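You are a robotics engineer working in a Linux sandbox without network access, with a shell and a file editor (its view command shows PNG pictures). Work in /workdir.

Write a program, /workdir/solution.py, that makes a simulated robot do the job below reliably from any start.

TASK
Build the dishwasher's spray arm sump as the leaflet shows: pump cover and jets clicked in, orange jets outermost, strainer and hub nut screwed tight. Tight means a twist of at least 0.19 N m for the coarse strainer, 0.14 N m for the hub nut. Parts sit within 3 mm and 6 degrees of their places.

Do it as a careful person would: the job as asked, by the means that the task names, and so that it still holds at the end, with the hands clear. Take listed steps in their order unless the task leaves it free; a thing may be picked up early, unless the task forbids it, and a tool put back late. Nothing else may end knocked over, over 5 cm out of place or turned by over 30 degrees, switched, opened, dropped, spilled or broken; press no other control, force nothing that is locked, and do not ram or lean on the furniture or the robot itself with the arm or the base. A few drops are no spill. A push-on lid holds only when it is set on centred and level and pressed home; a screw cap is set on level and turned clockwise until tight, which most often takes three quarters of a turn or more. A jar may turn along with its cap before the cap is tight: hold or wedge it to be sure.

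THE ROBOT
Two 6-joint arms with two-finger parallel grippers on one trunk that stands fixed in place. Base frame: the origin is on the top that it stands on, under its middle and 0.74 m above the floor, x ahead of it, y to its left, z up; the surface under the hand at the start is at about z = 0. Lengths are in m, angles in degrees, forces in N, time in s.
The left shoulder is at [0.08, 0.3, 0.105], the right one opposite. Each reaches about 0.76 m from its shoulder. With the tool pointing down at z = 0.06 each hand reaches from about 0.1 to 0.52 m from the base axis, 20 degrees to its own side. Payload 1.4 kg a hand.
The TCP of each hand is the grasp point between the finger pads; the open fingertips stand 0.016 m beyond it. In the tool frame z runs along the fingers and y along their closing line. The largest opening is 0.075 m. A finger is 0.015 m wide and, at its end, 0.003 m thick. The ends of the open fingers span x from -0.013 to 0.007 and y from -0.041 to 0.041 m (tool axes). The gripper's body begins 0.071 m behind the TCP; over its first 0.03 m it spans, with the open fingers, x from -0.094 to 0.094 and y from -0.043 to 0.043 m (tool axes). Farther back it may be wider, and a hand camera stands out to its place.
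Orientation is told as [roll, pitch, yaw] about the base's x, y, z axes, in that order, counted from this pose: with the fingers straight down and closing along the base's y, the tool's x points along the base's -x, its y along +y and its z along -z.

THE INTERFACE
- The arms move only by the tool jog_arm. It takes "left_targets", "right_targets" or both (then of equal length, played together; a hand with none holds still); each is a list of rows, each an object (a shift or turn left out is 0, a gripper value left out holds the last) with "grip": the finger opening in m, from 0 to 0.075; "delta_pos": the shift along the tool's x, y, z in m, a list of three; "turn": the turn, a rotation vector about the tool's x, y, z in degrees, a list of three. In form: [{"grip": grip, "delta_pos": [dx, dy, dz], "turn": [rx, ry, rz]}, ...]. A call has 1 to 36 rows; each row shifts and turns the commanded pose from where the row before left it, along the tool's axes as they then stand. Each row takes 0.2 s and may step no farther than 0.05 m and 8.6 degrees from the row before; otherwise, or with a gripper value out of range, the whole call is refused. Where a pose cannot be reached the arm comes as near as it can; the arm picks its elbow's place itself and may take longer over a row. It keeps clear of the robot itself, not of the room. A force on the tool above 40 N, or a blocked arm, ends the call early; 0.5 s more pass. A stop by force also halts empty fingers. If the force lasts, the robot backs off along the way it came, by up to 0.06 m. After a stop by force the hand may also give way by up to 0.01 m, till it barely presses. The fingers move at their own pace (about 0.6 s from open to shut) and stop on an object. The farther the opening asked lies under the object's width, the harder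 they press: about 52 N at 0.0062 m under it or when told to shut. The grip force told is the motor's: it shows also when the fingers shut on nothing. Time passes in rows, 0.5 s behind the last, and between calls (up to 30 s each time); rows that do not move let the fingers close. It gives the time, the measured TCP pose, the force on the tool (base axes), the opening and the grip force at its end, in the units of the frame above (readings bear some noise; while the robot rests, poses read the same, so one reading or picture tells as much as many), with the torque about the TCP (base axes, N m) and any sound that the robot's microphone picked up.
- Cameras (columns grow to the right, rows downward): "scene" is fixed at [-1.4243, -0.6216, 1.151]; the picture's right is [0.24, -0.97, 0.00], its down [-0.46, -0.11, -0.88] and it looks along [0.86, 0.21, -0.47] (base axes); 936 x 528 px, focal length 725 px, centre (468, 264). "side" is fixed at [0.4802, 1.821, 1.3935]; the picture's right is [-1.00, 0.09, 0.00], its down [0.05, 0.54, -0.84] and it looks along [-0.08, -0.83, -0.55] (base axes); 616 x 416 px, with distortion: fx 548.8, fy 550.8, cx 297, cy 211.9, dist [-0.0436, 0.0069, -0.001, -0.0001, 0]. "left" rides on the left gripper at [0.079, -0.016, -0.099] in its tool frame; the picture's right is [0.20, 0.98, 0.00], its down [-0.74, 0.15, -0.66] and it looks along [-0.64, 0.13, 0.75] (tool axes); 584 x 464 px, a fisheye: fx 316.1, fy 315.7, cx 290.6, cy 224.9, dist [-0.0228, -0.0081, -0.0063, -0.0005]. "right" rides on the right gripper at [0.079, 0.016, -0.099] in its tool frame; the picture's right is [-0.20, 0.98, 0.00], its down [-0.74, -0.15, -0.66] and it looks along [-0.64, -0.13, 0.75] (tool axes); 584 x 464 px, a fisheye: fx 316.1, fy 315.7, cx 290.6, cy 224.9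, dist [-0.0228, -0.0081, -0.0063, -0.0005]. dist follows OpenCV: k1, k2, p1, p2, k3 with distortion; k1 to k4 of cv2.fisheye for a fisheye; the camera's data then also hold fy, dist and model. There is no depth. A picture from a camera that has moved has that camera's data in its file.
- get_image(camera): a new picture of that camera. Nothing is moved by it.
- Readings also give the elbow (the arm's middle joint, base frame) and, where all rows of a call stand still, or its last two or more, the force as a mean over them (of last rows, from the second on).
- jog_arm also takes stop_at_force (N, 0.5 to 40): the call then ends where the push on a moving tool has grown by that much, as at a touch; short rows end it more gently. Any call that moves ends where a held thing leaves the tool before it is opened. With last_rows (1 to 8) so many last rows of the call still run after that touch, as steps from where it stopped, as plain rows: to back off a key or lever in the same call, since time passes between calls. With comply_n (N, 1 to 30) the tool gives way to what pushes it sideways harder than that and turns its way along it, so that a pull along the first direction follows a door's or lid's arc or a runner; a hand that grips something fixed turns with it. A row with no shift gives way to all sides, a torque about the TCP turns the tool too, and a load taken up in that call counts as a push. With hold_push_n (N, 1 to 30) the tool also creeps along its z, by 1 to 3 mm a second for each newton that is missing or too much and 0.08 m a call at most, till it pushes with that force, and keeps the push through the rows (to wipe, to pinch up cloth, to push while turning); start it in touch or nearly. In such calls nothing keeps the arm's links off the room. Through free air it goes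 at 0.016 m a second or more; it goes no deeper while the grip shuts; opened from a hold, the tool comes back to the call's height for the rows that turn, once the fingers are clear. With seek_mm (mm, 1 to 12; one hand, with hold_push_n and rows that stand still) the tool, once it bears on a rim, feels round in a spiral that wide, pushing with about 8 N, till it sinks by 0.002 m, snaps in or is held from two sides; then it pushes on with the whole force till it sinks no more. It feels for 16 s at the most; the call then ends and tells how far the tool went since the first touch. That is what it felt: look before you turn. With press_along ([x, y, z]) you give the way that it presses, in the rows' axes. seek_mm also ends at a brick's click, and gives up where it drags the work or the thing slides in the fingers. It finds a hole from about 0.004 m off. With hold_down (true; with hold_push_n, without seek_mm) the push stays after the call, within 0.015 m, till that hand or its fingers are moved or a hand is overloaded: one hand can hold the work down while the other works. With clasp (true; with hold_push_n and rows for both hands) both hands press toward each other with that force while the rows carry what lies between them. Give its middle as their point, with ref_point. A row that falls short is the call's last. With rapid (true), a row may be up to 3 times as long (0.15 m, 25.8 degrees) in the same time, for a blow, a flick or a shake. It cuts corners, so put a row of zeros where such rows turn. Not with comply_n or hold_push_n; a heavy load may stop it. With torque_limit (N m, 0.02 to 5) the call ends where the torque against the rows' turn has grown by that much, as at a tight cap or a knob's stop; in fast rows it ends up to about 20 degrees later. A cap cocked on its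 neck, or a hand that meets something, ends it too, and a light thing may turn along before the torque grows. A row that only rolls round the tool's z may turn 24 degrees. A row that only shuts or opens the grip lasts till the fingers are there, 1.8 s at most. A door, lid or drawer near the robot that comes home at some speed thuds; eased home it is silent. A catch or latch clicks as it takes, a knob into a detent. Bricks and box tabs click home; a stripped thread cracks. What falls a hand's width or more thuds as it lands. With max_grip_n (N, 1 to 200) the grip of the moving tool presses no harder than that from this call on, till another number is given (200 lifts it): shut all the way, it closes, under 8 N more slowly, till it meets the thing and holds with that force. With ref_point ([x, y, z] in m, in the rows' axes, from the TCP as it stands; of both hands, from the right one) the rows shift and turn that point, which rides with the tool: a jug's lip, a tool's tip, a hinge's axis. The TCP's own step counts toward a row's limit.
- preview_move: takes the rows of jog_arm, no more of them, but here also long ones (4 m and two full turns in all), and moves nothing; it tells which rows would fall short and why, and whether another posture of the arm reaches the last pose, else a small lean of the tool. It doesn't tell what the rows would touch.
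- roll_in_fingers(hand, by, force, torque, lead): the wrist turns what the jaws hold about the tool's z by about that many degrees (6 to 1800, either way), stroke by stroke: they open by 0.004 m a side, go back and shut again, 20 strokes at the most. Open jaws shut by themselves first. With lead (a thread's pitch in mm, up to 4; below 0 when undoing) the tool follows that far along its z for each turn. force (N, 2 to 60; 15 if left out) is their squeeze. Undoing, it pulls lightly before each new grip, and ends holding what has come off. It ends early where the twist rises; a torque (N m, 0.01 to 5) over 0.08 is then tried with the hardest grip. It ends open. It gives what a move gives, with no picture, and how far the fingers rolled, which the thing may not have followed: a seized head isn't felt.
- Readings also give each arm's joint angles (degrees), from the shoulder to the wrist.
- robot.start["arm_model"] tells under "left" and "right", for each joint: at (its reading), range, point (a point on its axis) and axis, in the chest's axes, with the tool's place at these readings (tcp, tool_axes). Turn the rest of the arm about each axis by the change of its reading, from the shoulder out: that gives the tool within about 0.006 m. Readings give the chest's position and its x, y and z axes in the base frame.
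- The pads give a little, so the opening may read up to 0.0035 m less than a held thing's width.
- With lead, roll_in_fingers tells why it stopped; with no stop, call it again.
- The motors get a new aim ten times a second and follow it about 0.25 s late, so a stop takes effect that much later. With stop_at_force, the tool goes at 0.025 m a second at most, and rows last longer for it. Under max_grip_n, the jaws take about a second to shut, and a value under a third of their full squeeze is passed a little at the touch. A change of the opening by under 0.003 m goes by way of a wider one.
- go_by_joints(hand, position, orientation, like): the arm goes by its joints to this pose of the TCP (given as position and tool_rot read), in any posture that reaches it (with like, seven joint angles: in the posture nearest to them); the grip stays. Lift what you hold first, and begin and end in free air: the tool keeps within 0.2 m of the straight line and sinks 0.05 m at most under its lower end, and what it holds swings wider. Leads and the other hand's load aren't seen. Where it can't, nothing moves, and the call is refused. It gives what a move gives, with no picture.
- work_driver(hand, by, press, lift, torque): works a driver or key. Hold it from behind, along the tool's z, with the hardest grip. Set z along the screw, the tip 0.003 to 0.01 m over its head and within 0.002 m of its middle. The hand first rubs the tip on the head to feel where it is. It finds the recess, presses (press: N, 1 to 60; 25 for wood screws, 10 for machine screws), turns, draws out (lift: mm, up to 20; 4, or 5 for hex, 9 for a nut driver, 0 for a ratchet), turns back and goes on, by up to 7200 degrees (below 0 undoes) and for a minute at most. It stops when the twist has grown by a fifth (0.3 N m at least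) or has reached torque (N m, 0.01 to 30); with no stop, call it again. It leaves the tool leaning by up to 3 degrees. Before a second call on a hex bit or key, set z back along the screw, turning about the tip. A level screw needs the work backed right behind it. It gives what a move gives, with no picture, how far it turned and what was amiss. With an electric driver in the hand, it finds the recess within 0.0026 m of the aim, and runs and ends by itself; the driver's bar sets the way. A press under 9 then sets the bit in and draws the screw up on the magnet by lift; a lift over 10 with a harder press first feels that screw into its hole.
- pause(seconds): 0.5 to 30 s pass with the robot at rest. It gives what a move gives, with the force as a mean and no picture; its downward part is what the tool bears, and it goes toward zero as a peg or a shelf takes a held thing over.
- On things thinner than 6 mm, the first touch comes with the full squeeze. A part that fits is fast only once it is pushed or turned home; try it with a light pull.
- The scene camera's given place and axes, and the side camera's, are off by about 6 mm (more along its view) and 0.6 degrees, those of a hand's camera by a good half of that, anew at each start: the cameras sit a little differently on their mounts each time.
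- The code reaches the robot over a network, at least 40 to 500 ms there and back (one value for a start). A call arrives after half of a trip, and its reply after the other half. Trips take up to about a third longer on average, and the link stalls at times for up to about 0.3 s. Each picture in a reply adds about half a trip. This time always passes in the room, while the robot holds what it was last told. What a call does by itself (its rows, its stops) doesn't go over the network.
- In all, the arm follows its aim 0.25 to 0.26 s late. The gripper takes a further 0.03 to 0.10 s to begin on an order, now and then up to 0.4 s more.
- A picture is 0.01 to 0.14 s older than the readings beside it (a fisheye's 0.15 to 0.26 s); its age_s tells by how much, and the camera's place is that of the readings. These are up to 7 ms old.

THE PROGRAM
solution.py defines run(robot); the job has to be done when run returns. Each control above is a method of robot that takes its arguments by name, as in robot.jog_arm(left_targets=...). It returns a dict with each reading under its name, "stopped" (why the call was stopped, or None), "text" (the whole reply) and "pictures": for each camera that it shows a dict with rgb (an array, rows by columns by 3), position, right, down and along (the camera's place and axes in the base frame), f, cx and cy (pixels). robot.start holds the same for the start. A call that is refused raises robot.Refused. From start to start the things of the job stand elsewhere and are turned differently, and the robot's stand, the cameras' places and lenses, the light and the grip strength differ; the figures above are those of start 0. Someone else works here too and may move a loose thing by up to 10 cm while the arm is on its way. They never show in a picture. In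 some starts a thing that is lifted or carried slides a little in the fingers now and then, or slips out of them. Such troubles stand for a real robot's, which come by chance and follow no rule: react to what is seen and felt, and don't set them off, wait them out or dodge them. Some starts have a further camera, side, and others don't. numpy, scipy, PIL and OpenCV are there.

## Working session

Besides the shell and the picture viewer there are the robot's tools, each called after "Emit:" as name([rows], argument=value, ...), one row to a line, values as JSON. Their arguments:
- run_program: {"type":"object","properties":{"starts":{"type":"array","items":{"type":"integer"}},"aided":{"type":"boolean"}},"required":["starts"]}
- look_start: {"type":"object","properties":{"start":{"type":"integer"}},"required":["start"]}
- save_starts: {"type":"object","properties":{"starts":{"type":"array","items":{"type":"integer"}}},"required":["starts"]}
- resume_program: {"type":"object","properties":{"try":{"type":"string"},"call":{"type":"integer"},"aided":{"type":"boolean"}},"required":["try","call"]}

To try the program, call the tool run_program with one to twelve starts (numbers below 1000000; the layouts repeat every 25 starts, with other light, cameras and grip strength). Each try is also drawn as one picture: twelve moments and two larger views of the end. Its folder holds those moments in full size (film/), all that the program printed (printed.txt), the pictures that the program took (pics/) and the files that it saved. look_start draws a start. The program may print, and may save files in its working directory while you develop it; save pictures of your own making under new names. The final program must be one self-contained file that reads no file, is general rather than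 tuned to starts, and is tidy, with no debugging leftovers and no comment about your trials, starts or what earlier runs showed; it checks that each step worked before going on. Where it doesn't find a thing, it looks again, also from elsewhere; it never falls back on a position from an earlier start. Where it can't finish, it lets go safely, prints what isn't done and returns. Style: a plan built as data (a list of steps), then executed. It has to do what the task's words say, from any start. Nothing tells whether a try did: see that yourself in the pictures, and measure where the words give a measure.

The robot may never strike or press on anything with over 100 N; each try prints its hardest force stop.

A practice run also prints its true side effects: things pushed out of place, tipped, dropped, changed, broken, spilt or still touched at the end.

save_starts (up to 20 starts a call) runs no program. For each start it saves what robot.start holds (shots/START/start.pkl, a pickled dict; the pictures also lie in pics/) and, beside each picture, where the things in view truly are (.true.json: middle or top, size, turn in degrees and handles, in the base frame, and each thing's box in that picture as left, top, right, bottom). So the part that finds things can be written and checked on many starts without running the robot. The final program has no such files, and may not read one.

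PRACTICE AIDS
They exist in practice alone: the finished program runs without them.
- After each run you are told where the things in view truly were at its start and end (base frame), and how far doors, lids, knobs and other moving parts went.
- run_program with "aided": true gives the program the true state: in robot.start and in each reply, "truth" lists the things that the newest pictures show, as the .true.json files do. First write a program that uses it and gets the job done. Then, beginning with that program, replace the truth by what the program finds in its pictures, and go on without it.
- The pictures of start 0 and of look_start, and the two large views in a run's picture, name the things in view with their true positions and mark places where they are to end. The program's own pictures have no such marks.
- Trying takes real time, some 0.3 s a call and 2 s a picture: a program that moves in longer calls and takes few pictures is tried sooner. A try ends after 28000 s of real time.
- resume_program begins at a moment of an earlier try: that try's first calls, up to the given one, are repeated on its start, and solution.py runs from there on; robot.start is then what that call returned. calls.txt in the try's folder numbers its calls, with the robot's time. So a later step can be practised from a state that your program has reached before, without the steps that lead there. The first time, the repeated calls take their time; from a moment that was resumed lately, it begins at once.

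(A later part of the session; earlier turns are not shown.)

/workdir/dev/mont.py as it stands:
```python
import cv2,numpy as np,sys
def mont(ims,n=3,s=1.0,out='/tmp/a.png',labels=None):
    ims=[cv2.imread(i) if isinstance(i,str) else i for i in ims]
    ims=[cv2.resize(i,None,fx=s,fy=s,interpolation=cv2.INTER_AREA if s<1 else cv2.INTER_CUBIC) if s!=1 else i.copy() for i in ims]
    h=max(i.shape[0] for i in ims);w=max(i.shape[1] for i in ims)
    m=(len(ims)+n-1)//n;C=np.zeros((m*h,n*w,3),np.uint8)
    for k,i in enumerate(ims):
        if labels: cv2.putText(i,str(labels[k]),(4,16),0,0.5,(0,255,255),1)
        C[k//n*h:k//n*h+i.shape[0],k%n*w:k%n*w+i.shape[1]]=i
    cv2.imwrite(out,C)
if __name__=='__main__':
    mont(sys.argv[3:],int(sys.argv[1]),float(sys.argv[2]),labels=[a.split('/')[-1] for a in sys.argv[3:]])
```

```bash
cd /workdir; cat src/f_arm.py src/e_chain.py src/h_room.py
```

```text
from h_room import *  # DEV
from e_chain import *  # DEV
import devlog  # DEV


SLACK = 5


class Trouble(Exception):
    """A step has not worked."""


class Drift:
    """A Kalman filter for how far the hand truly lies from where its motors read it.

    The error is a twist, made up of the arm's mounting and, for each joint, an offset, a wave over
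    its travel, a sag, its backlash and a remainder that is forgotten as the joint moves on.
    """

    MOUNTING = [0.008, 0.012, 0.003, *np.radians([0.4, 0.4, 1.5])]
    PER_JOINT = np.radians([1.2, 0.7, 0.7, 0.5, 0.1, 0.22])

    def __init__(self, chain, joints):
        self.chain, self.joints, self.play = chain, joints, np.zeros(6)
        spread = np.append(self.MOUNTING, np.repeat(self.PER_JOINT, 6))
        self.state, self.covariance = np.zeros(len(spread)), np.diag(spread ** 2)
        self.state[-12:-6] = np.radians([-0.12, 0, 0, -0.08, -0.12, -0.08])

    def effects(self, joints, play):
        pose, points, axes = self.chain.posture(joints)
        twists = np.hstack([np.cross(points, axes), axes]).T
        lever = np.cross(points[4] - points, -Z)
        angles = np.radians(joints)
        terms = (1, np.sin(angles), np.cos(angles), (lever * axes).sum(1) / 0.3, play, 1)
        return np.hstack([np.eye(6)] + [twists * term for term in terms])

    def error(self, joints, play=None):
        return screw(self.effects(joints, self.play if play is None else play) @ self.state)

    def ways(self):
        effects = self.effects(self.joints, self.play)
        floor = freedom(self.chain.pose(self.joints)[:3, 3], 0.0007, 0.15)
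        return np.linalg.cholesky(effects @ self.covariance @ effects.T + floor.T @ floor).T

    def moved(self, joints):
        change, self.joints = joints - self.joints, joints
        self.play = np.clip(self.play + change / 0.15, -1, 1)
        kept = np.ones(len(self.state))
        kept[-6:] = np.exp(-(np.abs(change) + 0.3 * np.abs(change).max() + 0.2) / 20)
        self.state *= kept
        self.covariance *= np.outer(kept, kept)
        self.covariance += np.diag(1 - kept ** 2) * self.PER_JOINT[-1] ** 2

    def shaken(self, by):
        """A push may have shifted the board, which all is measured from."""
        self.covariance[:6, :6] += np.diag(np.array([by, by, 0, 0, 0, by]) ** 2)

    def observe(self, error, ways):
        ways = np.vstack([ways, freedom(self.chain.pose(self.joints)[:3, 3], 0.0003, 0.08)])
        effects = self.effects(self.joints, self.play)
        spread = effects @ self.covariance @ effects.T + ways.T @ ways
        gain = np.linalg.solve(spread, effects @ self.covariance).T
        self.state += gain @ (twist_of(error) - effects @ self.state)
        self.covariance -= gain @ spread @ gain.T
        self.covariance = (self.covariance + self.covariance.T) / 2


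class Arm:
    """Moves one arm to true poses, making up for its joints' friction and its readings' error."""

    ROW_SHIFT, ROW_TURN, ROWS = 0.048, 8.4, 36
    GIVE = np.degrees(1 / np.array([80, 80, 80, 10, 10, 10]))

    def __init__(self, robot, side):
        self.robot, self.side = robot, side
        self.chain = Chain(robot.start["arm_model"][side], robot.start["chest position"])
        self.drift = Drift(self.chain, self.chain.home)
        self.snaps = 0
        self.read(robot.start)
        self.lost_aim()
        self.friction = np.array([0.45, 1.0, 0.9, 0.9, 0.7, 1.0])
        self.given_mount = inverse(self.chain.pose(self.joints)) @ camera_pose(robot.start["pictures"][side])
        self.mount = self.given_mount

    # -- what the arm knows about itself

    def read(self, reply):
        self.note(tool_reading(reply, self.side))
        self.opening = reply[self.side + "_gripper_width"]
        self.force = np.array(reply.get(self.side + "_mean force", reply[self.side + "_contact_force"]))
        self.torque = np.array(reply[self.side + "_wrist_torque"])
        self.reply = reply
        self.listen(reply)

    def listen(self, reply):
        """Counts the parts that have snapped in, less those that have popped out again."""
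        heard = reply.get("text", "").partition("heard:")[2].partition("\n")[0]
        self.snaps += heard.count("snap") - heard.count("pop")

    def note(self, read_pose):
        self.joints = self.chain.solve(read_pose)
        self.drift.moved(self.joints)
        self.reckon()

    def reckon(self):
        self.pose = self.drift.error(self.joints) @ self.chain.pose(self.joints)

    def correct(self, true_pose, ways):
        self.drift.observe(true_pose @ inverse(self.chain.pose(self.joints)), ways)
        self.reckon()

    def solve(self, goal):
        """The joint readings at which the hand truly is at the goal."""
        joints = self.chain.solve(goal)
        for _ in range(3):
            joints = self.chain.solve(inverse(self.drift.error(joints)) @ goal)
        return joints

    def points(self, opening=None):
        return hand_points(self.side, round((self.opening if opening is None else opening) / MM))

    def picture(self):
        """A new view in the tool's frame, with the gripper masked."""
        reply = self.robot.get_image(camera=self.side)
        self.truth = reply.get("truth")  # DEV
        view = View(reply["pictures"][self.side])
        self.listen(reply)
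        self.note(view.pose @ inverse(self.given_mount))
        view.pose = self.mount
        view.free = view.beside(gripper_pieces(round(self.opening / MM)))
        return view

    def find_mount(self, picture):
        """Finds how the camera sits on the hand, from the fingers' outline."""
        view = View(picture)
        view.pose = self.given_mount
        match = search(view, finger_shape(self.opening), np.eye(4), freedom(view.eye, 0.004, 0.3))
        if match.support > 0.55:
            self.mount = inverse(match.pose) @ self.given_mount
        return match.support > 0.55

    # -- moving

    def send(self, aims, grip=None, rest=0, **options):
        """Commands a run of joint aims, at least one row for each. Tells if nothing stopped it."""
        rows, pose = [], self.chain.pose(self.aim)
        for aim in aims:
            start, end = pose, self.chain.pose(aim)
            distance, angle = gap(start, end)
            count = int(max(distance / self.ROW_SHIFT, angle / self.ROW_TURN)) + 1
            for index in range(count):
                before, pose = pose, between(start, end, (index + 1) / count)
                step = inverse(before) @ pose
                rows.append({"delta_pos": step[:3, 3].tolist(), "turn": spin_of(step).tolist()})
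            self.aim = aim
        rows += [{} for _ in range(rest)]
        if grip is not None:
            rows[0]["grip"] = float(np.clip(grip, 0, OPEN))
        for first in range(0, len(rows), self.ROWS):
            targets = {self.side + "_targets": rows[first:first + self.ROWS]}
            self.read(self.robot.jog_arm(**targets, **options))
            devlog.call(self, options)  # DEV
            if self.reply["stopped"]:
                self.lost_aim()
                return False
        return True

    def lost_aim(self):
        """After the robot has moved by itself, the command is best taken to be the reading."""
        self.aim, self.way = self.joints.copy(), np.zeros(6)

    def drive(self, targets, grip=None, rest=1, free=True, **options):
        """Leads the joints through targets, each pulled ahead by as much as its friction takes.

        A joint that turns back is pulled by a little less, so that it rather stops short. In free
        air, where a joint comes to rest tells how far ahead of it the command truly is.
        """
        first, edge = self.joints, self.aim - self.joints
        aims, anchor, aim, way = [], first, self.aim, self.way
        for joints in self.chain.clip(targets):
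            moving = np.abs(joints - anchor) > 0.05
            way, anchor = np.where(moving, np.sign(joints - anchor), way), np.where(moving, joints, anchor)
            aim = np.where(moving, joints + way * self.friction * np.where(way == self.way, 1, 0.75), aim)
            aims.append(aim)
        turned, self.way = way * self.way < 0, way
        if not self.send(aims, grip, rest, **options):
            return False
        if free and not self.strained():
            moved, lag, led = self.joints - first, self.aim - self.joints, anchor != first
            taken = (lag - edge) * way / 2
            learn = turned & ((moved * way > 0.04) | (taken > self.friction)) & (np.abs(anchor - first).max() < 15)
            self.friction = np.clip(self.friction + 0.3 * (taken - self.friction) * learn, 0.2, 1.6)
            strayed = ~led & (np.abs(moved) > 0.2)
            self.way = np.where(strayed, np.sign(moved), way)
            lag = np.where(led | strayed, self.way * (self.friction - 0.15 * (np.abs(moved) < 0.04)), lag)
            self.aim = self.joints + np.clip(lag, -self.friction, self.friction)
        return True

    def strained(self):
        """Tells if the force is more than the joints' friction can account for."""
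        return np.linalg.norm(self.force) > 16

    def follow(self, poses, **options):
        targets = self.chain.clip(np.array([self.solve(pose) for pose in poses]))
        for joints, pose in zip(targets, poses):
            if gap(self.drift.error(joints) @ self.chain.pose(joints), pose)[0] > 0.025:
                raise Trouble("the arm cannot reach that far")
        return self.drive(targets, **options)

    def miss(self, goal, point, within):
        """How far a point of the hand and its turn are from the goal, in shares of what may be."""
        error = np.append(carry(goal, point) - carry(self.pose, point), spin_of(goal @ inverse(self.pose)))
        return error / np.repeat(within, (2, 1, 2, 1))

    def nudge(self, goal, point, within, **options):
        """A short move by the few joints that are surest to get a point of the hand to the goal."""
        _, points, axes = self.chain.posture(self.joints)
        shifts = np.cross(axes, carry(self.pose, point) - points) * np.radians(1)
        effects = np.hstack([shifts, axes]) / np.repeat(within, (2, 1, 2, 1))
        miss, choices = self.miss(goal, point, within), []
        for used in np.array(list(product((0, 1), repeat=6))[1:]):
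            slopes = effects * used[:, None]
            change = np.linalg.solve(slopes @ slopes.T + 0.01 * np.eye(6), slopes @ miss)
            doubt = self.friction * np.where(change * self.way > 0, 0.12, 0.4)
            cost = ((miss - change @ slopes) ** 2).sum() + ((slopes * doubt[:, None]) ** 2).sum()
            spare = self.chain.within(self.joints + change)
            if spare > 1.5:
                choices.append((cost + max(0, 8 - spare) ** 2 / 4, change))
        _, change = min(choices, key=lambda choice: choice[0], default=(0, np.zeros(6)))
        count = int(np.linalg.norm(change @ shifts) / 0.002) + 1
        return self.drive(np.linspace(self.joints, self.joints + change, count + 1)[1:], **options)

    def lean_on(self, point, force):
        """Pulls each joint as far past its aim as a force through this point bends it."""
        _, points, axes = self.chain.posture(self.joints)
        bent = (np.cross(point - points, force) * axes).sum(1) * self.GIVE
        return self.send(np.linspace(self.aim, self.aim + bent, 7)[1:], rest=2)

    def ease(self, keep=0):
        """Takes the aim back toward where the joints stand, so that the hand presses on nothing.
        It may keep a share of the pull that friction takes, to be sure not to pull the other way."""
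        lag = np.clip(self.aim - self.joints, -keep * self.friction, keep * self.friction)
        self.send(np.linspace(self.aim, self.joints + lag, 3)[1:])
        self.way = np.zeros(6)

    def grip(self, opening, force=200):
        self.send([], opening, rest=1, max_grip_n=force)

    def ladder(self, pose, top=0.3):
        """Poses a centimetre apart straight above this one, leaning outward where they must."""
        tip, across = carry(pose, Z * TIP), heading(self.chain.solve(pose)[0] + 90)
        leaning = np.array([turn_about(tip, -across * lean) @ pose for lean in range(0, 70, 2)])
        rungs, wanted = [pose], min(SLACK, self.chain.slack(pose))
        for rise in np.arange(0.01, top - tip[2], 0.01):
            leaning = leaning[np.argmax(self.chain.slack(shifted(leaning, Z * rise)) >= wanted):]
            if self.chain.slack(shifted(leaning[0], Z * rise)) < wanted:
                break
            rungs.append(shifted(leaning[0], Z * rise))
        return np.array(rungs)

    def sweep(self, start, end, step, turn):
        """The poses after the start when all joints go evenly to the end. By the wall the arm
        swings away before it stretches."""
        stations, joints = [self.chain.solve(start), self.chain.solve(end)], []
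        room = self.chain.off_wall(np.linspace(*stations, 9))
        if room.min() < min(0.01, room[0], room[-1]):
            nearer, farther = sorted(stations, key=lambda station: station[0])
            stations.insert(1, np.append(farther[0], nearer[1:]))
        for first, last in zip(stations, stations[1:]):
            poses = self.chain.pose(np.linspace(first, last, 9))
            distance, angle = np.max([gap(*pair) for pair in zip(poses, poses[1:])], axis=0) * 8
            joints += [*np.linspace(first, last, int(max(distance / step, angle / turn)) + 2)[1:]]
        return self.chain.pose(np.array(joints))

    def overhead(self, joints):
        """The way straight up and then across to a posture high above all things."""
        up = self.ladder(self.pose, 0.23)
        return [*up[:0:-3][::-1], *self.sweep(up[-1], self.chain.pose(np.array(joints, float)), 0.04, 7)]

    def route(self, goal, room, points):
        """The lowest way up, across and down to the goal that keeps the points clear, or None."""
        ladders = [self.ladder(self.pose), self.ladder(goal)]
        tips = [carry(ladder, Z[None] * TIP)[:, 0, 2] for ladder in ladders]
        for wanted, height in product((20, 13, 6), np.arange(0, 0.31, 0.01)):
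            up, down = (ladder[:np.searchsorted(tip, height) + 1] for ladder, tip in zip(ladders, tips))
            if room.clearance(np.array([up[-1], down[-1]]), points).min() < wanted:
                continue
            if room.clearance(self.sweep(up[-1], down[-1], 0.012, 3), points).min() >= wanted:
                across = self.sweep(up[-1], down[-1], 0.035, 7)
                return [*up[:0:-3][::-1], up[-1], *across, down[-1], *down[:-1:2][::-1]]
        return None


def straight(start, goal, step):
    distance, angle = gap(start, goal)
    count = int(max(distance / step, angle / 6)) + 1
    return [between(start, goal, (index + 1) / count) for index in range(count)]
from d_matching import *  # DEV


# ---------------------------------------------------------------- kinematics

JOINTS = [0, 1, 3, 4, 5, 6]
FINGERS_DOWN = np.diag([-1.0, 1, -1])
WALL = -0.73


def tool_reading(reply, side):
    turn = Rotation.from_euler("xyz", reply[side + "_tool_rot"], degrees=True)
    return frame(reply[side + "_position"], turn.as_matrix() @ FINGERS_DOWN)


class Chain:
    """An arm's six joints in degrees: facing, shoulder, elbow and the wrist's pitch, side, roll."""

    def __init__(self, model, chest):
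        points = np.array(model["point"])[JOINTS] + chest
        axes = unit(np.array(model["axis"])[JOINTS])
        tool_axes = Rotation.from_matrix(np.array(model["tool_axes"]).T).as_matrix()
        tool = frame(np.add(model["tcp"], chest), tool_axes)
        points[4] = points[5] + axes[5] * ((points[4] - points[5]) @ axes[5])
        self.base, self.wrist = points[0] * [1, 1, 0], carry(inverse(tool), points[4])
        self.shoulder = np.array([np.hypot(*(points[1] - points[0])[:2]), points[1, 2]])
        self.links = np.linalg.norm(np.diff(points[1:5], axis=0), axis=1)
        self.home = self.solve(tool)
        sense = np.sign((self.posture(self.home)[2] * axes).sum(1))
        travel = np.array(model["range"])[JOINTS].T - np.array(model["at"])[JOINTS]
        self.low, self.high = np.sort(self.home + sense * travel, axis=0)
        self.low[2] = max(self.low[2], 8)

    def posture(self, joints):
        """The tool's pose, and a point on each joint's axis with its direction."""
        facing, side, roll = joints[..., 0], joints[..., 4], joints[..., 5]
        slopes = np.cumsum(joints[..., 1:4], axis=-1)
        out, across = heading(facing), heading(facing + 90)
        point = self.base + out * self.shoulder[0] + Z * self.shoulder[1]
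        points = [self.base + 0 * out, point]
        for length, slope in zip(self.links, np.radians(np.moveaxis(slopes, -1, 0))[..., None]):
            points.append(points[-1] + length * (out * np.sin(slope) + Z * np.cos(slope)))
        pitched = about(2, facing) @ about(1, slopes[..., 2] - 180)
        rotation = pitched @ about(0, side) @ about(2, roll) @ FINGERS_DOWN
        axes = [Z + 0 * out, across, across, across, pitched[..., 0], -rotation[..., 2]]
        pose = frame(points[-1] - rotation @ self.wrist, rotation)
        return pose, np.stack([*points, points[-1]], axis=-2), np.stack(axes, axis=-2)

    def pose(self, joints):
        return self.posture(joints)[0]

    def solve(self, pose):
        """The joints for a pose, whatever their limits."""
        wrist = pose[..., :3, :3] @ self.wrist + pose[..., :3, 3] - self.base
        facing = bearing(wrist)
        turn = about(2, -facing) @ pose[..., :3, :3] @ FINGERS_DOWN
        pitch = np.arctan2(turn[..., 0, 2], turn[..., 2, 2])
        side = -np.arcsin(np.clip(turn[..., 1, 2], -1, 1))
        roll = np.arctan2(turn[..., 1, 0], turn[..., 1, 1])
        upper, fore, last = self.links
        out = np.hypot(wrist[..., 0], wrist[..., 1]) + last * np.sin(pitch) - self.shoulder[0]
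        up = wrist[..., 2] + last * np.cos(pitch) - self.shoulder[1]
        cosine = (out ** 2 + up ** 2 - upper ** 2 - fore ** 2) / (2 * upper * fore)
        bend = np.arccos(np.clip(cosine, -1, 1))
        slope = np.arctan2(out, up) - np.arctan2(fore * np.sin(bend), upper + fore * np.cos(bend))
        rest = np.degrees([slope, bend, pitch + np.pi - slope - bend, side, roll])
        return np.stack([facing, *rest], axis=-1)

    def within(self, joints):
        """How many degrees these joints stay within their limits."""
        return np.minimum(joints - self.low, self.high - joints).min(-1)

    def clip(self, joints):
        """The joints held within their limits. An arm that is too short still points at its goal."""
        bend = np.maximum(self.low[2] + 1.5 - joints[..., 2:3], 0)
        return np.clip(joints + bend * [0, -0.5, 1, -0.5, 0, 0], self.low + 1.5, self.high - 1.5)

    def off_wall(self, joints):
        """How far the wrist keeps from the wall at the table's right end."""
        return self.posture(joints)[1][..., 3:5, 1].min(-1) - 0.055 - WALL

    def slack(self, pose):
        """How many degrees a pose stays from the joints' limits and a stretched elbow; 2 mm from the
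        wall or the arm's own base count as one."""
        joints, wrist = self.solve(pose), pose[..., :2, :3] @ self.wrist + pose[..., :2, 3]
        room = np.minimum(self.off_wall(joints), np.linalg.norm(wrist - self.base[:2], axis=-1) - 0.128)
        return np.min([self.within(joints), joints[..., 2] / 2.5 - 1, room / 0.002], axis=0)
from c_gripper import *  # DEV


# ---------------------------------------------------------------- keeping clear

class Room:
    """A height map of all that stands on the table. What is clear here is clear straight up, too."""

    CORNER, SIZE = np.array([-0.15, -0.85]), (1400, 900)
    MARGINS = np.array([0, 2, 4, 6, 9, 13, 20])

    def __init__(self, solids):
        top = np.zeros(self.SIZE, np.uint8)
        pieces = [carry(pose, piece) for shape, pose in solids for piece in shape.pieces()]
        for piece in sorted(pieces, key=lambda points: points[:, 2].max()):
            hull = cv2.convexHull(np.rint((piece[:, :2] - self.CORNER) / MM).astype(np.int32))
            cv2.fillConvexPoly(top, hull, int(np.clip(round(piece[:, 2].max() / MM), 0, 255)))
        self.levels = []
        for margin in range(self.MARGINS[-1] + 1):
            if margin in self.MARGINS:
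                self.levels.append(top.ravel())
            top = cv2.dilate(top, cv2.getStructuringElement(margin % 2, (3, 3)))

    def cells(self, points):
        cell = np.clip(np.rint((points[..., :2] - self.CORNER) / MM), 0, np.flip(self.SIZE) - 1)
        return (cell[..., 1] * self.SIZE[1] + cell[..., 0]).astype(int)

    def height(self, points):
        return self.levels[0][self.cells(points)] * MM

    def clearance(self, poses, points):
        """For each pose, how many mm its points keep clear sideways, and half of that downward."""
        points = carry(poses, points)
        cells, heights = self.cells(points), np.minimum(points[..., 2] / MM, 254)
        kept, left = np.full(len(poses), -1), np.arange(len(poses))
        for margin, level in zip(self.MARGINS, self.levels):
            left = left[(heights[left] >= level[cells[left]] + margin / 2).all(1)]
            kept[left] = margin
        return kept
```

```bash
cd /workdir; cat src/i_kinds.py src/j_finding.py; dev/tp 018
```

```text
from g_parts import *  # DEV
from f_arm import *  # DEV


# ---------------------------------------------------------------- kinds of things, and the plan

ALL_ROUND, ANY_LEAN = range(0, 360, 15), range(-180, 180, 5)


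class Pinch:
    """A place to hold a part by, in mm: the point between the pads, the width there, and how far the
    fingertips pass it. The yaws and leans of the hand are those that the part's own body allows.
    The cost tells how much it is shunned."""

    def __init__(self, centre, width, depth, yaws=ALL_ROUND, leans=ANY_LEAN, cost=0):
        self.centre, self.width, self.cost = np.array(centre) * MM, width * MM, cost
        self.opening, self.all_round = min(OPEN, 1.15 * self.width + 0.011), yaws is ALL_ROUND
        self.yaw, lean = np.array(list(product(yaws, leans))).T
        turns = about(2, self.yaw) @ FINGERS_DOWN @ about(1, -lean)
        self.tools = frame(self.centre, turns) @ frame(Z * (depth * MM - TIP))

    def narrow(self):
        """The same pinch for a tight spot: the jaws open less."""
        twin = copy(self)
        twin.opening, twin.cost = self.width + 0.007, self.cost + 12
        return twin


@dataclass(eq=False)
class Kind:
    """Seen from above it is a patch of paint, of such half sizes and so high. It may come to rest
    at any of its tilts, and may be set down at any of its lays. The period is the turn about its
    own axis after which it looks the same, 0 if it is round. A snug thing, once placed, has no play."""
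    name: str
    shape: Shape
    patch: tuple = ()
    pinches: tuple = ()
    squeeze: float = 30
    tilts: tuple = (0,)
    lays: tuple = (0,)
    period: float = 0
    snug: bool = False

    def __post_init__(self):
        self.pieces = [np.vstack([piece, filled(piece, 0.012)]) for piece in self.shape.pieces()
                       if self.pinches]
        corners = np.vstack(self.shape.pieces())
        self.corners, self.height = corners, corners[:, 2].max()
        self.middle = Z * self.height / 2

    def resting(self, spot, turns):
        """The poses, so turned, in which its middle is above the spot and it reaches down to it."""
        drop = ((self.corners - self.middle) @ turns[..., 2, :, None]).min(-2)
        return frame(spot - turns @ self.middle - Z * drop, turns)


@dataclass(eq=False)
class Thing:
    kind: Kind
    pose: np.ndarray
    placed: bool = False

    @property
    def solid(self):
        return self.kind.shape, self.pose

    @property
    def middle(self):
        return carry(self.pose, self.kind.middle)

    def stand(self, axis, yaw):
        """Takes it to stand upright on an upright axis, as high as it was."""
        foot = np.append(axis[:2], self.middle[2]) - self.kind.middle
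        self.pose = frame(foot, about(2, yaw))


TUB = Kind("tub", tub_shape(), (GREY, (80, 125), 55), period=360, snug=True)
JIG, BEHIND = Kind("board", board_shape(), snug=True), Kind("back", behind_board_shape())
CUP = Kind("cup", cup_shape(), (GREY, (26,), 85))
BOTTLE = Kind("bottle", bottle_shape(), (BLACK, (12,), 108))
VALVE = Kind("check valve", valve_shape(), (RED, (10,), 20), [Pinch((0, 0, 22), 19.3, 3)], 20,
             (0, 90), (50, 70, 90), snug=True)
IMPELLER = Kind("impeller", impeller_shape(), (GREEN, (17,), 10), [
    Pinch((0, 0, 19.5), 14, 3, leans=range(-55, 96, 5)),
    Pinch((0, 0, 2), 34.5, 3, cost=8)], 20, (0, 35, 115, 180), (0, 15, 30, 45, 115), snug=True)
COVER = Kind("pump cover", cover_shape(), (WHITE, (28,), 22), [Pinch((0, 0, 16), 55.2, 6)], 40,
             (0, 90, 180), (0, 20, 90, 105), snug=True)
SCREEN = Kind("steel screen", screen_shape(), (GREY, (119, 74), 8), [
    Pinch((13.2, -30.3, 16), 50, 6, (90, 270), range(-35, 41, 5)),
    Pinch((13.2, -30.3, 16), 10, 6, (0, 180), range(-35, 41, 5))], 200, period=360)
FILTER = Kind("fine filter", filter_shape(), (YELLOW, (29,), 55), [Pinch((0, 0, 55), 56.1, 4)], 45,
              (0, 90, 180), (0, 15, 90, 105))
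STRAINER = Kind("coarse strainer", strainer_shape(), (BLACK, (28,), 35), [
    Pinch((0, 0, 54), 11.2, 5, (0, 180), range(-45, 66, 5)),
    Pinch((0, 0, 54), 41.2, 5, (90, 270), range(-45, 66, 5)),
    Pinch((0, 0, 41.7), 55.4, 5)], 40, (0, 84), (0, 12, 84), 180)
WASHER = Kind("thrust washer", washer_shape(), (WHITE, (16,), 8), [Pinch((0, 0, 2), 32.2, 3)], 20)
SPRAY_ARM = Kind("spray arm", spray_arm_shape(), (WHITE, (148, 18), 14), [
    Pinch((x, 0, 10.5), width, 4, (0, 180), range(-40, 46, 5), abs(x) / 6)
    for x, width in ((0, 44.2), (-72, 37.4), (72, 37.4), (-112, 33), (112, 33))], 200, period=180)
POKE = Pinch((112, 0, 3), 0, 0, leans=range(-45, 46, 5))
NUT = Kind("hub nut", nut_shape(), (BLACK, (17,), 15), [Pinch((0, 0, 12), 32.2, 4)], 40,
           (0, 90, 180), (0, 20, 90, 105, 118))
BLUE_JET, ORANGE_JET = (Kind(name, jet_shape(paint), (paint, (8,), 21), [Pinch((0, 0, 16), 15.4, 3)], 40,
                             (0, 90), (50, 70, 90))
                        for name, paint in (("blue jet", BLUE), ("orange jet", ORANGE)))


@dataclass(eq=False)
class Step:
    """What is done with a part, and where its foot belongs, in mm in the frames of the things that
    it goes into. Heights are over that seat: at the gates the hand stops and looks, at the entry
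    the part meets its hole, which has so much play, at the rest it is let go, and under the depth
    it counts as in. The touch helps it past a rim, and the push clicks it home, both in N."""
    action: str
    kind: Kind
    seat: dict
    gates: tuple = ()
    entry: float = 0
    play: float = 1
    depth: float = 2.5
    yaws: tuple = ALL_ROUND
    rest: float = 0
    touch: float = 6
    push: float = 0
    torque: float = 0

    def __str__(self):
        return f"{self.action} the {self.kind.name}"

    @property
    def rise(self):
        return (self.gates[1] - self.rest) * MM

    def admits(self, off):
        """Tells if a part that is so many mm off its seat has gone in."""
        return np.hypot(*off[:2]) < 2.2 * self.play + 1 and -8 < off[2] < self.depth


def jet_steps(kind, hole):
    """A pair of jets, for which the spray arm must first lie about in line."""
    return [Step("align", SPRAY_ARM, HUB, yaws=(90,), play=7)] + [
        Step("click", kind, {SPRAY_ARM: (x, 0, 8.2)}, (32, 15), 8, 0.8, push=15) for x in (-hole, hole)]


HUB = {TUB: (*POST, SHOULDER + 5)}
PLAN = [
    Step("insert", VALVE, {TUB: (*VALVE_SEAT, 30.5)}, (38, 20), 13, 2),
    Step("insert", IMPELLER, {TUB: (*PUMP, 26)}, (38, 20), 14),
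    Step("click", COVER, {TUB: (*PUMP, 29)}, (44, 16), 7.5, push=18),
    Step("insert", SCREEN, {TUB: (0, 0, 68.7)}, (98, 52, 26), 6.5, 1.5, 3, yaws=(-90,)),
    Step("insert", FILTER, {TUB: (*WELL, 26), SCREEN: (-74, -10, -42.7)}, (72, 54), 46, 1.5, touch=4),
    Step("screw", STRAINER, {FILTER: (0, 0, 22)}, (64, 47), 40, 2, 14, rest=6, touch=5, torque=0.19),
    Step("insert", WASHER, {TUB: (*POST, SHOULDER + 1)}, (56, 40), 33, depth=7, rest=4),
    Step("insert", SPRAY_ARM, HUB, (52, 36), 29),
    Step("screw", NUT, {TUB: (*POST, 132)}, (36, 20), 12.8, depth=14, rest=12.3, torque=0.14),
    *jet_steps(BLUE_JET, JET_HOLES[0]),
    *jet_steps(BLUE_JET, JET_HOLES[1]),
    *jet_steps(ORANGE_JET, JET_HOLES[2]),
    Step("align", SPRAY_ARM, HUB, yaws=(90,), play=2.5),
]
from i_kinds import *  # DEV
from devlog import say  # DEV


# ---------------------------------------------------------------- finding things

CELL = 0.0025
GRID = np.stack(np.meshgrid(np.arange(0.05, 0.68, CELL), np.arange(-0.8, 0.45, CELL), 0), -1)[:, :, 0]


def stains(views, paint, points, known):
    """For each point, the share of the views that see the paint there; near ones count more."""
    stained, seen = 0, 0.5
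    for view in views:
        sight, clear = view.eye - points, view.beside(known)
        weight = np.abs(sight[..., 2]) / (sight ** 2).sum(-1) ** 2
        masks = sample(np.dstack([clear, clear & view.stain(paint)]).astype(np.float32), view.project(points))
        stained, seen = stained + weight * masks[..., 1], seen + weight * masks[..., 0]
    return (stained / seen).astype(np.float32)


def patch_filter(sizes, yaw):
    """Weighs a round or oblong patch against the band around it."""
    band = 6 + min(sizes) / 3
    reach = int((np.linalg.norm(sizes) + band) * MM / CELL) + 1
    cells = np.stack(np.meshgrid(*[np.arange(-reach, reach + 1)] * 2), -1) * CELL / MM @ about(2, yaw)[:2, :2]
    outside = (np.abs(cells) - sizes).max(-1) if len(sizes) == 2 else np.hypot(*cells.T) - sizes[0]
    inside, around = outside <= 0, (outside > 2) & (outside <= band)
    return inside / inside.sum() - 1.5 * around / around.sum()


def spots(views, kind, floor, known=()):
    """Places and yaws at which the views show a patch like that of this kind, the likeliest first.
    The floor tells the height of each cell, and is below zero where nothing is sought."""
    paint, sizes, height = kind.patch
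    shares = stains(views, paint, GRID + Z * (floor[..., None] + height * MM), known)
    yaws = range(0, 180, 6) if len(sizes) == 2 else [0]
    fits = np.array([cv2.filter2D(shares, -1, patch_filter(sizes, yaw), borderType=cv2.BORDER_CONSTANT)
                     for yaw in yaws])
    best = fits.max(0) * (floor >= 0)
    while best.max() > 0.1:
        cell = np.unravel_index(best.argmax(), best.shape)
        say('   spot', kind.name, float(best.max()), GRID[cell] * 1000, yaws[fits[:, cell[0], cell[1]].argmax()])  # DEV
        yield GRID[cell] + Z * floor[cell], yaws[fits[:, cell[0], cell[1]].argmax()]
        best[np.linalg.norm(GRID - GRID[cell], axis=-1) < (min(sizes) + 8) * MM] = 0


def best_views(views, kind, pose, others, count=3):
    def worth(view):
        return len(view.visible(kind.shape, pose, others).point) / np.linalg.norm(view.eye - pose[:3, 3]) ** 2
    return sorted(views, key=worth)[-count:]


def merit(match):
    return match.count * (1 - 0.4 / max(match.support, 0.01))


def identify(views, kind, spot, yaw, others, perched):
    """The best match among the ways in which a thing of this kind can lie, or be perched, on the spot."""
    views = best_views(views, kind, kind.resting(spot, about(2, yaw)), others)
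    step = 45 if len(kind.patch[1]) == 1 else 180
    matches = []
    for tilt in range(20, 180, 28) if perched else kind.tilts:
        turns = [about(2, toward) @ about(1, tilt) @ about(2, yaw + own)
                 for toward in (range(0, 360, 30) if tilt % 180 else [0])
                 for own in range(0, kind.period or 1, step)]
        for pose in kind.resting(spot + Z * 0.003, np.array(turns)):
            if perched:
                ways = freedom(carry(pose, kind.middle), (0.01, 0.01, 0.018), 10)
                pose = search(views[-1], kind.shape, pose, ways, others, keep=1).pose
            ways = freedom(carry(pose, kind.middle), 0.005, (8, 8, 12 if step < 90 or tilt else 3))
            matches.append(refine(views, kind.shape, pose, ways, others, (8, 6, 4, 3, 2, 1.5)))
        say('     tilt', tilt, [(round(merit(m)), round(m.support, 2), round(angle_between(m.pose[:3, 2], Z))) for m in sorted(matches[-len(turns):], key=merit)[::-1][:3]].__repr__().replace('np.float64', ''))  # DEV
    return max(matches, key=merit)


def find(views, kind, floor, known, others, perched=False):
    """Where a thing of this kind lies beside the known pieces, or None."""
    matches = []
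    for spot, yaw in islice(spots(views, kind, floor, known), 3 if perched else 8):
        match = identify(views, kind, spot, yaw, others, perched)
        if match.support > 0.54 and merit(match) > 18:
            matches.append(match)
            if match.support > 0.65:
                break
    say('  find', kind.name, [x for m in matches for x in (m.support * 100, m.count, *carry(m.pose, kind.middle) * 1000, angle_between(m.pose[:3, 2], Z))])  # DEV
    return max(matches, key=merit).pose if matches else None


def find_sump(view, sump, ways, last=None):
    """Where the sump stands, as far as a view that may be off in these ways tells, or None.
    If it was seen before, it is sought there, and then as far around as it can have been pushed."""
    guesses = [frame(spot, about(2, yaw + turn))
               for spot, yaw in islice(spots([view], TUB, np.zeros(GRID.shape[:2])), 3) for turn in (0, 180)]
    if last is not None:
        pushes = sorted(product(np.arange(-4, 5) * 0.025, np.arange(-4, 5) * 0.025, [0]), key=np.linalg.norm)
        guesses = [last, *(guess for guess in guesses if gap(guess, last)[0] < 0.13 and gap(guess, last)[1] < 45),
                   *shifted(last, pushes[:61])]
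    places = []
    for guess in guesses:
        free = np.vstack([freedom(guess[:3, 3], (0.012, 0.012, 0), (0, 0, 4)) * (guess is not last), ways])
        match = search(view, sump, guess, free, keep=3)
        say('  sump', guess is last, match.support, int(match.count), match.pose[:3, 3] * 1000, bearing(match.pose[:3, 0]))  # DEV
        if match.support > 0.46 and match.count > (90 if last is not None else 250):
            amounts = np.linalg.lstsq(free.T, twist_of(match.pose @ inverse(guess)), rcond=None)[0]
            pose = last if guess is last else screw(amounts[:6] @ free[:6]) @ guess
            places.append((match.count * (1.15 if guess is last else 1), pose))
            if match.support > 0.55:
                break
    return max(places, key=lambda place: place[0], default=(0, None))[1]
018_start151: ivalve: iimpeller:t77 [the impeller is not where it was ] iimpeller1:t83 ccover:t163 iscreen:t206 ifilter:t264 sstrainer:t312 [the coarse strainer cannot be set in as it is held ] sstrainer1:t366 iwasher:t575 iarm:t626 snut:t666 [there is no clear way for the hand ] snut1:t709 aarm:t1195 cjet:t1222 cjet:t1256 [the blue jet has popped out again ] cjet1:t1342 aarm:t1428 cjet:t1432 cjet:t1473 aarm:t1523 cjet:t1528 cjet:t1563 aarm:t1606 END t1640 cpu 133.94
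018_start154: ivalve: iimpeller:t88 ccover:t150 iscreen:t210 ifilter:t274 sstrainer:t328 [the coarse strainer cannot be set in as it is held ] sstrainer1:t426 iwasher:t639 iarm:t699 snut:t750 aarm:t1180 cjet:t1206 cjet:t1274 aarm:t1325 cjet:t1330 cjet:t1388 aarm:t1432 cjet:t1437 cjet:t1492 aarm:t1546 END t1554 cpu 109.49
018_start158: ivalve: iimpeller:t76 [the impeller cannot be turned the right way up ] iimpeller1:t211 ccover:t362 [the pump cover is not where it was ] ccover1:t369 iscreen:t455 ifilter:t504 sstrainer:t558 iwasher:t708 iarm:t754 snut:t798 aarm:t1223 cjet:t1245 cjet:t1291 aarm:t1334 cjet:t1338 cjet:t1380 aarm:t1414 cjet:t1420 cjet:t1472 aarm:t1511 END t1533 cpu 130.11
018_start159: ivalve: iimpeller:t75 ccover:t113 iscreen:t160 ifilter:t212 sstrainer:t331 iwasher:t465 iarm:t524 [the spray arm is not where it was ] iarm1:t531 snut:t619 aarm:t1006 cjet:t1031 cjet:t1070 aarm:t1117 cjet:t1122 cjet:t1156 aarm:t1213 cjet:t1219 cjet:t1268 aarm:t1304 END t1324 cpu 98.24
018_start160: ivalve: [the check valve does not go in ] ivalve1:t203 iimpeller:t232 ccover:t311 iscreen:t374 ifilter:t434 [the fine filter is not where it was ] ifilter1:t441 [no fine filter is to be seen ] ifilter2:t495 sstrainer:t614 [the coarse strainer cannot be taken hold of where it lies ] sstrainer1:t614 [the coarse strainer cannot be taken hold of where it lies ] sstrainer2:t639 [the coarse strainer cannot be taken hold of where it lies ] sstrainer3:t663 [the coarse strainer cannot be taken hold of where it lies ] sstrainer4:t688 [the coarse strainer cannot be taken hold of where it lies ] END t717 cpu 143.50
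018_start163: ivalve: iimpeller:t87 ccover:t139 iscreen:t185 ifilter:t248 sstrainer:t314 [the coarse strainer is not where it was ] sstrainer1:t422 [the coarse strainer is not seen on its thread ] sstrainer2:t448 [the coarse strainer is not seen on its thread ] sstrainer3:t473 [the coarse strainer is not seen on its thread ] sstrainer4:t499 [the coarse strainer is not seen on its thread ] END t530 cpu 60.25
018_start164: ivalve: iimpeller:t96 ccover:t231 iscreen:t288 ifilter:t350 sstrainer:t404 iwasher:t548 iarm:t613 snut:t664 aarm:t1110 cjet:t1138 cjet:t1228 aarm:t1279 cjet:t1283 cjet:t1325 aarm:t1372 cjet:t1376 cjet:t1422 aarm:t1466 END t1493 cpu 88.11
018_start166: ivalve: iimpeller:t119 ccover:t200 iscreen:t242 ifilter:t288 sstrainer:t334 iwasher:t464 iarm:t513 snut:t561 aarm:t942 cjet:t967 cjet:t1008 aarm:t1050 cjet:t1054 cjet:t1091 [the blue jet does not go in ] cjet1:t1206 [the blue jet does not go in ] cjet2:t1344 aarm:t1414 cjet:t1436 cjet:t1476 aarm:t1514 END t1522 cpu 128.45
018_start167: ivalve: iimpeller:t88 ccover:t147 iscreen:t213 ifilter:t265 sstrainer:t326 iwasher:t463 [the arm cannot reach that far ] iwasher1:t486 iarm:t558 snut:t641 aarm:t1119 cjet:t1125 cjet:t1167 aarm:t1210 cjet:t1234 cjet:t1279 aarm:t1325 cjet:t1331 cjet:t1377 aarm:t1416 END t1442 cpu 90.04
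018_start168: ivalve: iimpeller:t93 ccover:t137 [the fine filter has been moved ] ccover1:t186 [the fine filter has been moved ] ccover2:t198 [the fine filter has been moved ] ccover3:t260 iscreen:t351 ifilter:t443 sstrainer:t500 iwasher:t647 iarm:t715 snut:t776 [the fingers do not get round the hub nut ] snut1:t805 [the sump is nowhere to be seen ] snut2:t836 [the sump is nowhere to be seen ] snut3:t872 [the sump is nowhere to be seen ] snut4:t908 [the sump is nowhere to be seen ] END t951 cpu 186.58
018_start170: ivalve: iimpeller:t84 ccover:t127 iscreen:t179 ifilter:t232 sstrainer:t290 [the fingers do not get round the coarse strainer ] sstrainer1:t368 [the coarse strainer cannot be set in as it is held ] sstrainer2:t450 [the coarse strainer does not go in ] sstrainer3:t675 iwasher:t882 iarm:t932 snut:t986 aarm:t1414 cjet:t1441 cjet:t1488 aarm:t1533 cjet:t1537 cjet:t1586 aarm:t1640 cjet:t1644 cjet:t1688 aarm:t1746 END t1756 cpu 150.98
018_start172: ivalve: iimpeller:t95 ccover:t140 iscreen:t227 ifilter:t288 sstrainer:t341 [the jaws have not shut on the coarse strainer ] sstrainer1:t360 [the coarse strainer cannot be taken hold of where it lies ] sstrainer2:t386 [the coarse strainer cannot be taken hold of where it lies ] sstrainer3:t441 iwasher:t708 iarm:t784 snut:t840 aarm:t1296 cjet:t1325 cjet:t1377 aarm:t1425 cjet:t1429 cjet:t1482 aarm:t1525 cjet:t1530 cjet:t1594 aarm:t1639 END t1648 cpu 186.23
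```

```bash
cd /workdir; cat dev/ar; cat dev/lg; cat dev/vw.py | head -60; dev/ar 018_start163 1 40 60
```

```text
#!/bin/bash
# ar run nth-trouble before after : log around a trouble
f=$(ls -d /workdir/runs/$1*)/dev.txt; n=$(grep -n "TROUBLE" $f | sed -n "${2}p" | cut -d: -f1)
sed -n "$((n-$3 > 0 ? n-$3 : 1)),$((n+$4))p" $f | grep -vE "${X:-^  miss|spot |  tilt |confirm |option}" | sed -E 's/hardest press[^|]*(\| stops so far: [0-9]+)?//; s/ lag \[[^]]*\]//; s/ T\[[^]]*\]//; s/ resid \[[^]]*\]//; s/ way \[.*//; s/\.0([] ])/\1/g; s/  */ /g; s/the commanded pose is now the measured one//' | cut -c1-${W:-190}
#!/bin/bash
# lg run from-pattern [to-pattern] : compact log; M=1 keeps miss lines and plain calls
awk -v a="$2" -v b="${3:-@@@@}" '$0~b&&on&&NR>s{print;exit} $0~a&&!on{on=1;s=NR} on' /workdir/runs/$1*/dev.txt | sed -E 's/hardest press[^|]*(\| stops so far: [0-9]+)?//' | if [ -z "$M" ]; then grep -vE "^    c[0-9]+ .*lag \[[^]]*\] *$|^  option|^  miss|spot |  tilt |confirm "; else cat; fi | sed -e 's/ resid \[[^]]*\]//' -e 's/ lag \[[^]]*\]//' -e 's/ T\[[^]]*\]//' -e 's/ way \[.*//' -e 's/\.0\([] ]\)/\1/g' -e 's/  */ /g' | cut -c1-${W:-200}
"""vw.py run n n n ... : draws the believed things on logged views"""
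from fit import *
from i_kinds import *
import i_kinds
from mont import mont
KINDS={k.name:k for k in vars(i_kinds).values() if isinstance(k,Kind)}
def R(s): return glob.glob('/workdir/runs/%s*'%s)[0]
def things(v): return [Thing(KINDS[n],p,pl) if n in KINDS else None for n,p,pl in v.d['things']]
def show(v,s=1.3,plain=False,box=None,gamma=.8):
    T=things(v);h=v.d['held']
    sol=[t.solid for i,t in enumerate(T) if t and i!=h]
    im=draw(v,[] if plain else [(Group(sol),np.eye(4))],s,gamma=gamma)
    if h is not None and not plain:
        f=v.free.copy();v.free[:]=True;cover_up(v,[carry(v.d['tool'],p) for p in gripper_pieces(round(v.d['opening']/MM))])
        e=v.visible(*T[h].solid,[(Group(sol),np.eye(4))]);v.free=f
        if len(e.point):
            for p in v.project(carry(T[h].pose,e.point)): cv2.circle(im,tuple(int(round(((q+.5)*s-.5)*16)) for q in p),16,(255,0,255),-1,cv2.LINE_AA,4)
    if box: im=im[int(box[1]*s):int(box[3]*s),int(box[0]*s):int(box[2]*s)]
    return np.ascontiguousarray(im)
if __name__=='__main__':
    r=R(sys.argv[1]);a=sys.argv[2:];plain='p' in a;zoom='z' in a;ns=[int(x) for x in a if x.isdigit()]
    mont([show(lv(r,n),2.4 if zoom else 1.15,plain,(170,70,420,290) if zoom else None) for n in ns],3 if zoom and len(ns)>4 else 2,labels=ns)
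 c230 r t391 [416.9 -83.3 134.1] w53.7 g36 F [1.2 2.5 1] 
 c231 r t392 [416.8 -82.9 134.1] w53.7 g36 F [1.1 0.6 0.9] 
 c232 r t394 [418.8 -80.6 135] w53.7 g36 F [-1.1 -2.4 1.1] 
 probe got 34 42.46 [0 0 0]
 c233 r t396 [414.2 -83.2 115.3] w53.7 g36 F [-0 -1.2 1.1] 
 c234 r t398 [414.3 -83.1 115.4] w53.7 g36 F [0.9 0.9 0.8] 
 pressed 22.67
 c235 r t399 [415.5 -82.1 114.7] w53.7 g36 F [0.8 -0.1 1.7] 
 probe got 16 22.05 [0 0 0]
 c236 r t402 [414.1 -83.5 106.4] w53.7 g36 F [1.2 0.5 2.7] 
 c237 r t403 [414.1 -83 106.8] w53.7 g36 F [1.2 2.9 1.5] 
 pressed 14.01
 c238 r t405 [416.8 -81.3 108.1] w53.7 g36 F [-0.7 0.4 2.3] 
 probe got 7 15.43 [0 0 0]
 c239 r t407 [416.2 -82.1 99.9] w53.7 g36 F [0 -0.4 4.2] 
 c240 r t408 [416.4 -81.8 100.2] w53.7 g36 F [0.4 0.7 1.8] 
 pressed 7.49
 c241 r t410 [416.5 -81.9 100.4] w53.7 g36 F [0.5 1.7 1.8] 
 probe got 3.50 7.71 [0 0 0]
 down 7.71
 c242 r t411 [416.5 -81.7 100.6] w53.7 g36 F [1.2 2.5 2.1] 
 hold 0.32 14 0.32 20 centre [0.1 -0 8.9] turn [0 0.1 -0]
 look 243 0.43 40 moved [0 0 0] [0 0 0] TRUE [420 -86 84] tilt 2 yaw -39 err [3.5 0.6 0.4]
 sight fine filter 0 0 by [0 0 0] [0 0 0] at [424.3 -85.9 56] TRUE [420 -85 57] tilt 0 yaw -61 err [4.3 -0.9 -1]
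 seat off [-0.6 0.8 7.5] [0.7 -0.5 -2.9]
 c244 r t413 [417 -82 99.7] w53.7 g36 F [0.7 3.9 3.5] 
 TW cmd 60.58 got 60.49 Tz 0.02 w 53.70
 c245 r t414 [417.2 -81.8 100] w53.7 g36 F [0.2 2.5 2] 
 c246 r t416 [417.2 -81.9 100.2] w74.9 g0 F [-0.4 -0.1 0.1] {'max_grip_n': 200} 
 c247 r t418 [393.7 -70 110.6] w74.9 g0 F [1.4 -2.3 -2.9] 
 AFTER -30 [424.1 -85.7 84.2]
 look 248 0.54 221 moved [-1.3 1.8 -1.1] [-0.1 0.1 0.2] 
 sight coarse strainer 0.64 45 by [-0.6 1 -1.9] [0 0.1 1.8] at [423.7 -84.8 82.4] TRUE [420 -86 83] tilt 0 yaw -39 err [4.3 0.2 1.2]
grasp coarse strainer width 11.20 tool z [54.8 17 -81.9] joints [32.8 10.2 85.9 49.9 -8.9 -12.9]
 c249 r t422 [402.4 -90.7 146.4] w23.2 g0 F [4.1 3.4 3.1] 
 look 250 0.58 210 moved [1.5 -1.5 -0.1] [-0.1 -0.1 -0.3] 
 sight coarse strainer 0.31 34 by [-2.6 0.1 -0.5] [-0 -0 1.1] at [421.6 -85.7 81.9] TRUE [420 -86 83] tilt 0 yaw -39 err [4.3 0.2 -0.6]
TROUBLE the coarse strainer is not where it was 
===== screw coarse strainer 1
 c251 r t428 [356 -192.2 244.6] w23.2 g0 F [4.7 0.5 3.4] 
 look 252 0.73 577 moved [1 -1.6 1.2] [-0 -0.1 0.2] 
 sump True 0.68 326 [431.4 -158.8 -0.1] -1.38
 c253 r t430 [337 -150.1 244.6] w23.2 g0 F [4.2 -0.4 3.1] 
 look 254 0.67 289 moved [0.7 -0.1 -0.4] [0.1 0.2 -0.1] 
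 c255 r t433 [262.4 -55.6 244.6] w23.2 g0 F [3.6 0.9 2.4] 
 look 256 0.70 171 moved [0.2 -0.6 -0.1] [-0.1 -0.1 0] 
 c257 r t435 [153.8 0.7 243.4] w23.2 g0 F [3.5 3.3 3.2] 
 look 258 0.75 99 moved [0.5 1 1.3] [0.4 -0.1 0.1] 
 c259 r t438 [369.9 -264 244.4] w23.2 g0 F [-4.1 1.9 -3.2] 
 look 260 0.75 295 moved [-0.3 -1.1 0.1] [-0 0 -0.2] 
 c261 r t441 [361.7 -383.2 244.3] w23.2 g0 F [-2 3.8 -2.7] 
 look 262 0.77 165 moved [-0.1 -0.4 -0.2] [0 0 -0.1] 
 c263 r t443 [310.2 -491.5 246.2] w23.2 g0 F [-0.8 2 -3.7] 
 look 264 0.66 91 moved [-0 -0.4 -0.4] [-0 0.1 -0.1] 
 c265 r t446 [219.5 -571.8 240.7] w23.2 g0 F [0.6 -3.6 2.4] 
 look 266 0.83 48 moved [0.3 0.5 -0.3] [0.1 -0 0.1] 
 c267 r t448 [108.8 -612.1 240.9] w23.2 g0 F [0.7 -1.6 -1.6] 
 look 268 1.00 44 moved [-0.1 0.5 -0.6] [0.2 0 0] 
 look 269 0.86 327 moved [0.1 0 -0.1] [0 0 0] 
 sight coarse strainer 0 0 by [0 0 0] [0 0 0] at [424.3 -85.8 82.4] TRUE [420 -86 83] tilt 0 yaw -39 err [4.3 0.2 -0.6]
TROUBLE the coarse strainer is not seen on its thread 
===== screw coarse strainer 2
 c270 r t454 [356.7 -190.6 239] w23.2 g0 F [4.5 -1.9 3.5] 
 look 271 0.70 632 moved [0.7 -0.1 0.1] [0.1 0.1 0] 
 sump True 0.70 332 [431.6 -159.1 -0.1] -1.44
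 c272 r t456 [339 -150.3 240.8] w23.2 g0 F [2.6 -0.5 0.3] 
 look 273 0.67 291 moved [0.5 -0.4 0.2] [0 -0 -0.1] 
 c274 r t458 [258.8 -59.7 248.2] w23.2 g0 F [4.1 0.1 2.7] 
 look 275 0.66 159 moved [0.3 -0.5 -0.1] [-0.1 -0.1 -0] 
 c276 r t461 [151.5 -0.2 243.9] w23.2 g0 F [4.1 2.3 3.9] 
 look 277 0.77 103 moved [0.7 -0.2 0.2] [-0 -0.2 -0.1] 
 c278 r t464 [370.1 -263.2 243.4] w23.2 g0 F [-4.2 2.7 -1.5] 
 look 279 0.74 292 moved [0 -0.4 0.7] [0 -0.1 -0.1] 
 c280 r t466 [364.1 -383.6 244.1] w23.2 g0 F [-2.8 3 -3.6] 
 look 281 0.77 166 moved [-0.3 -0.2 -0.1] [0 0 -0.1] 
 c282 r t469 [311.4 -489.2 241.4] w23.2 g0 F [2.5 -2.4 3.1] 
 look 283 0.67 95 moved [-0.3 0.2 0.3] [-0.1 0 0.1] 
 c284 r t471 [217.5 -572.8 243.8] w23.2 g0 F [-0.2 3.3 -3.8] 
 look 285 0.83 48 moved [-0.2 0.1 -0.1] [0.1 -0 -0.1] 
 c286 r t473 [111.9 -611.9 243.1] w23.2 g0 F [0.2 -5.1 3.5] 
 look 287 1.00 44 moved [-0.4 0.2 -0.4] [0.1 0.1 -0] 
```

```bash
cd /workdir; dev/py vw.py 018_start163 243 248 250 252
```

```text
(no output)
```

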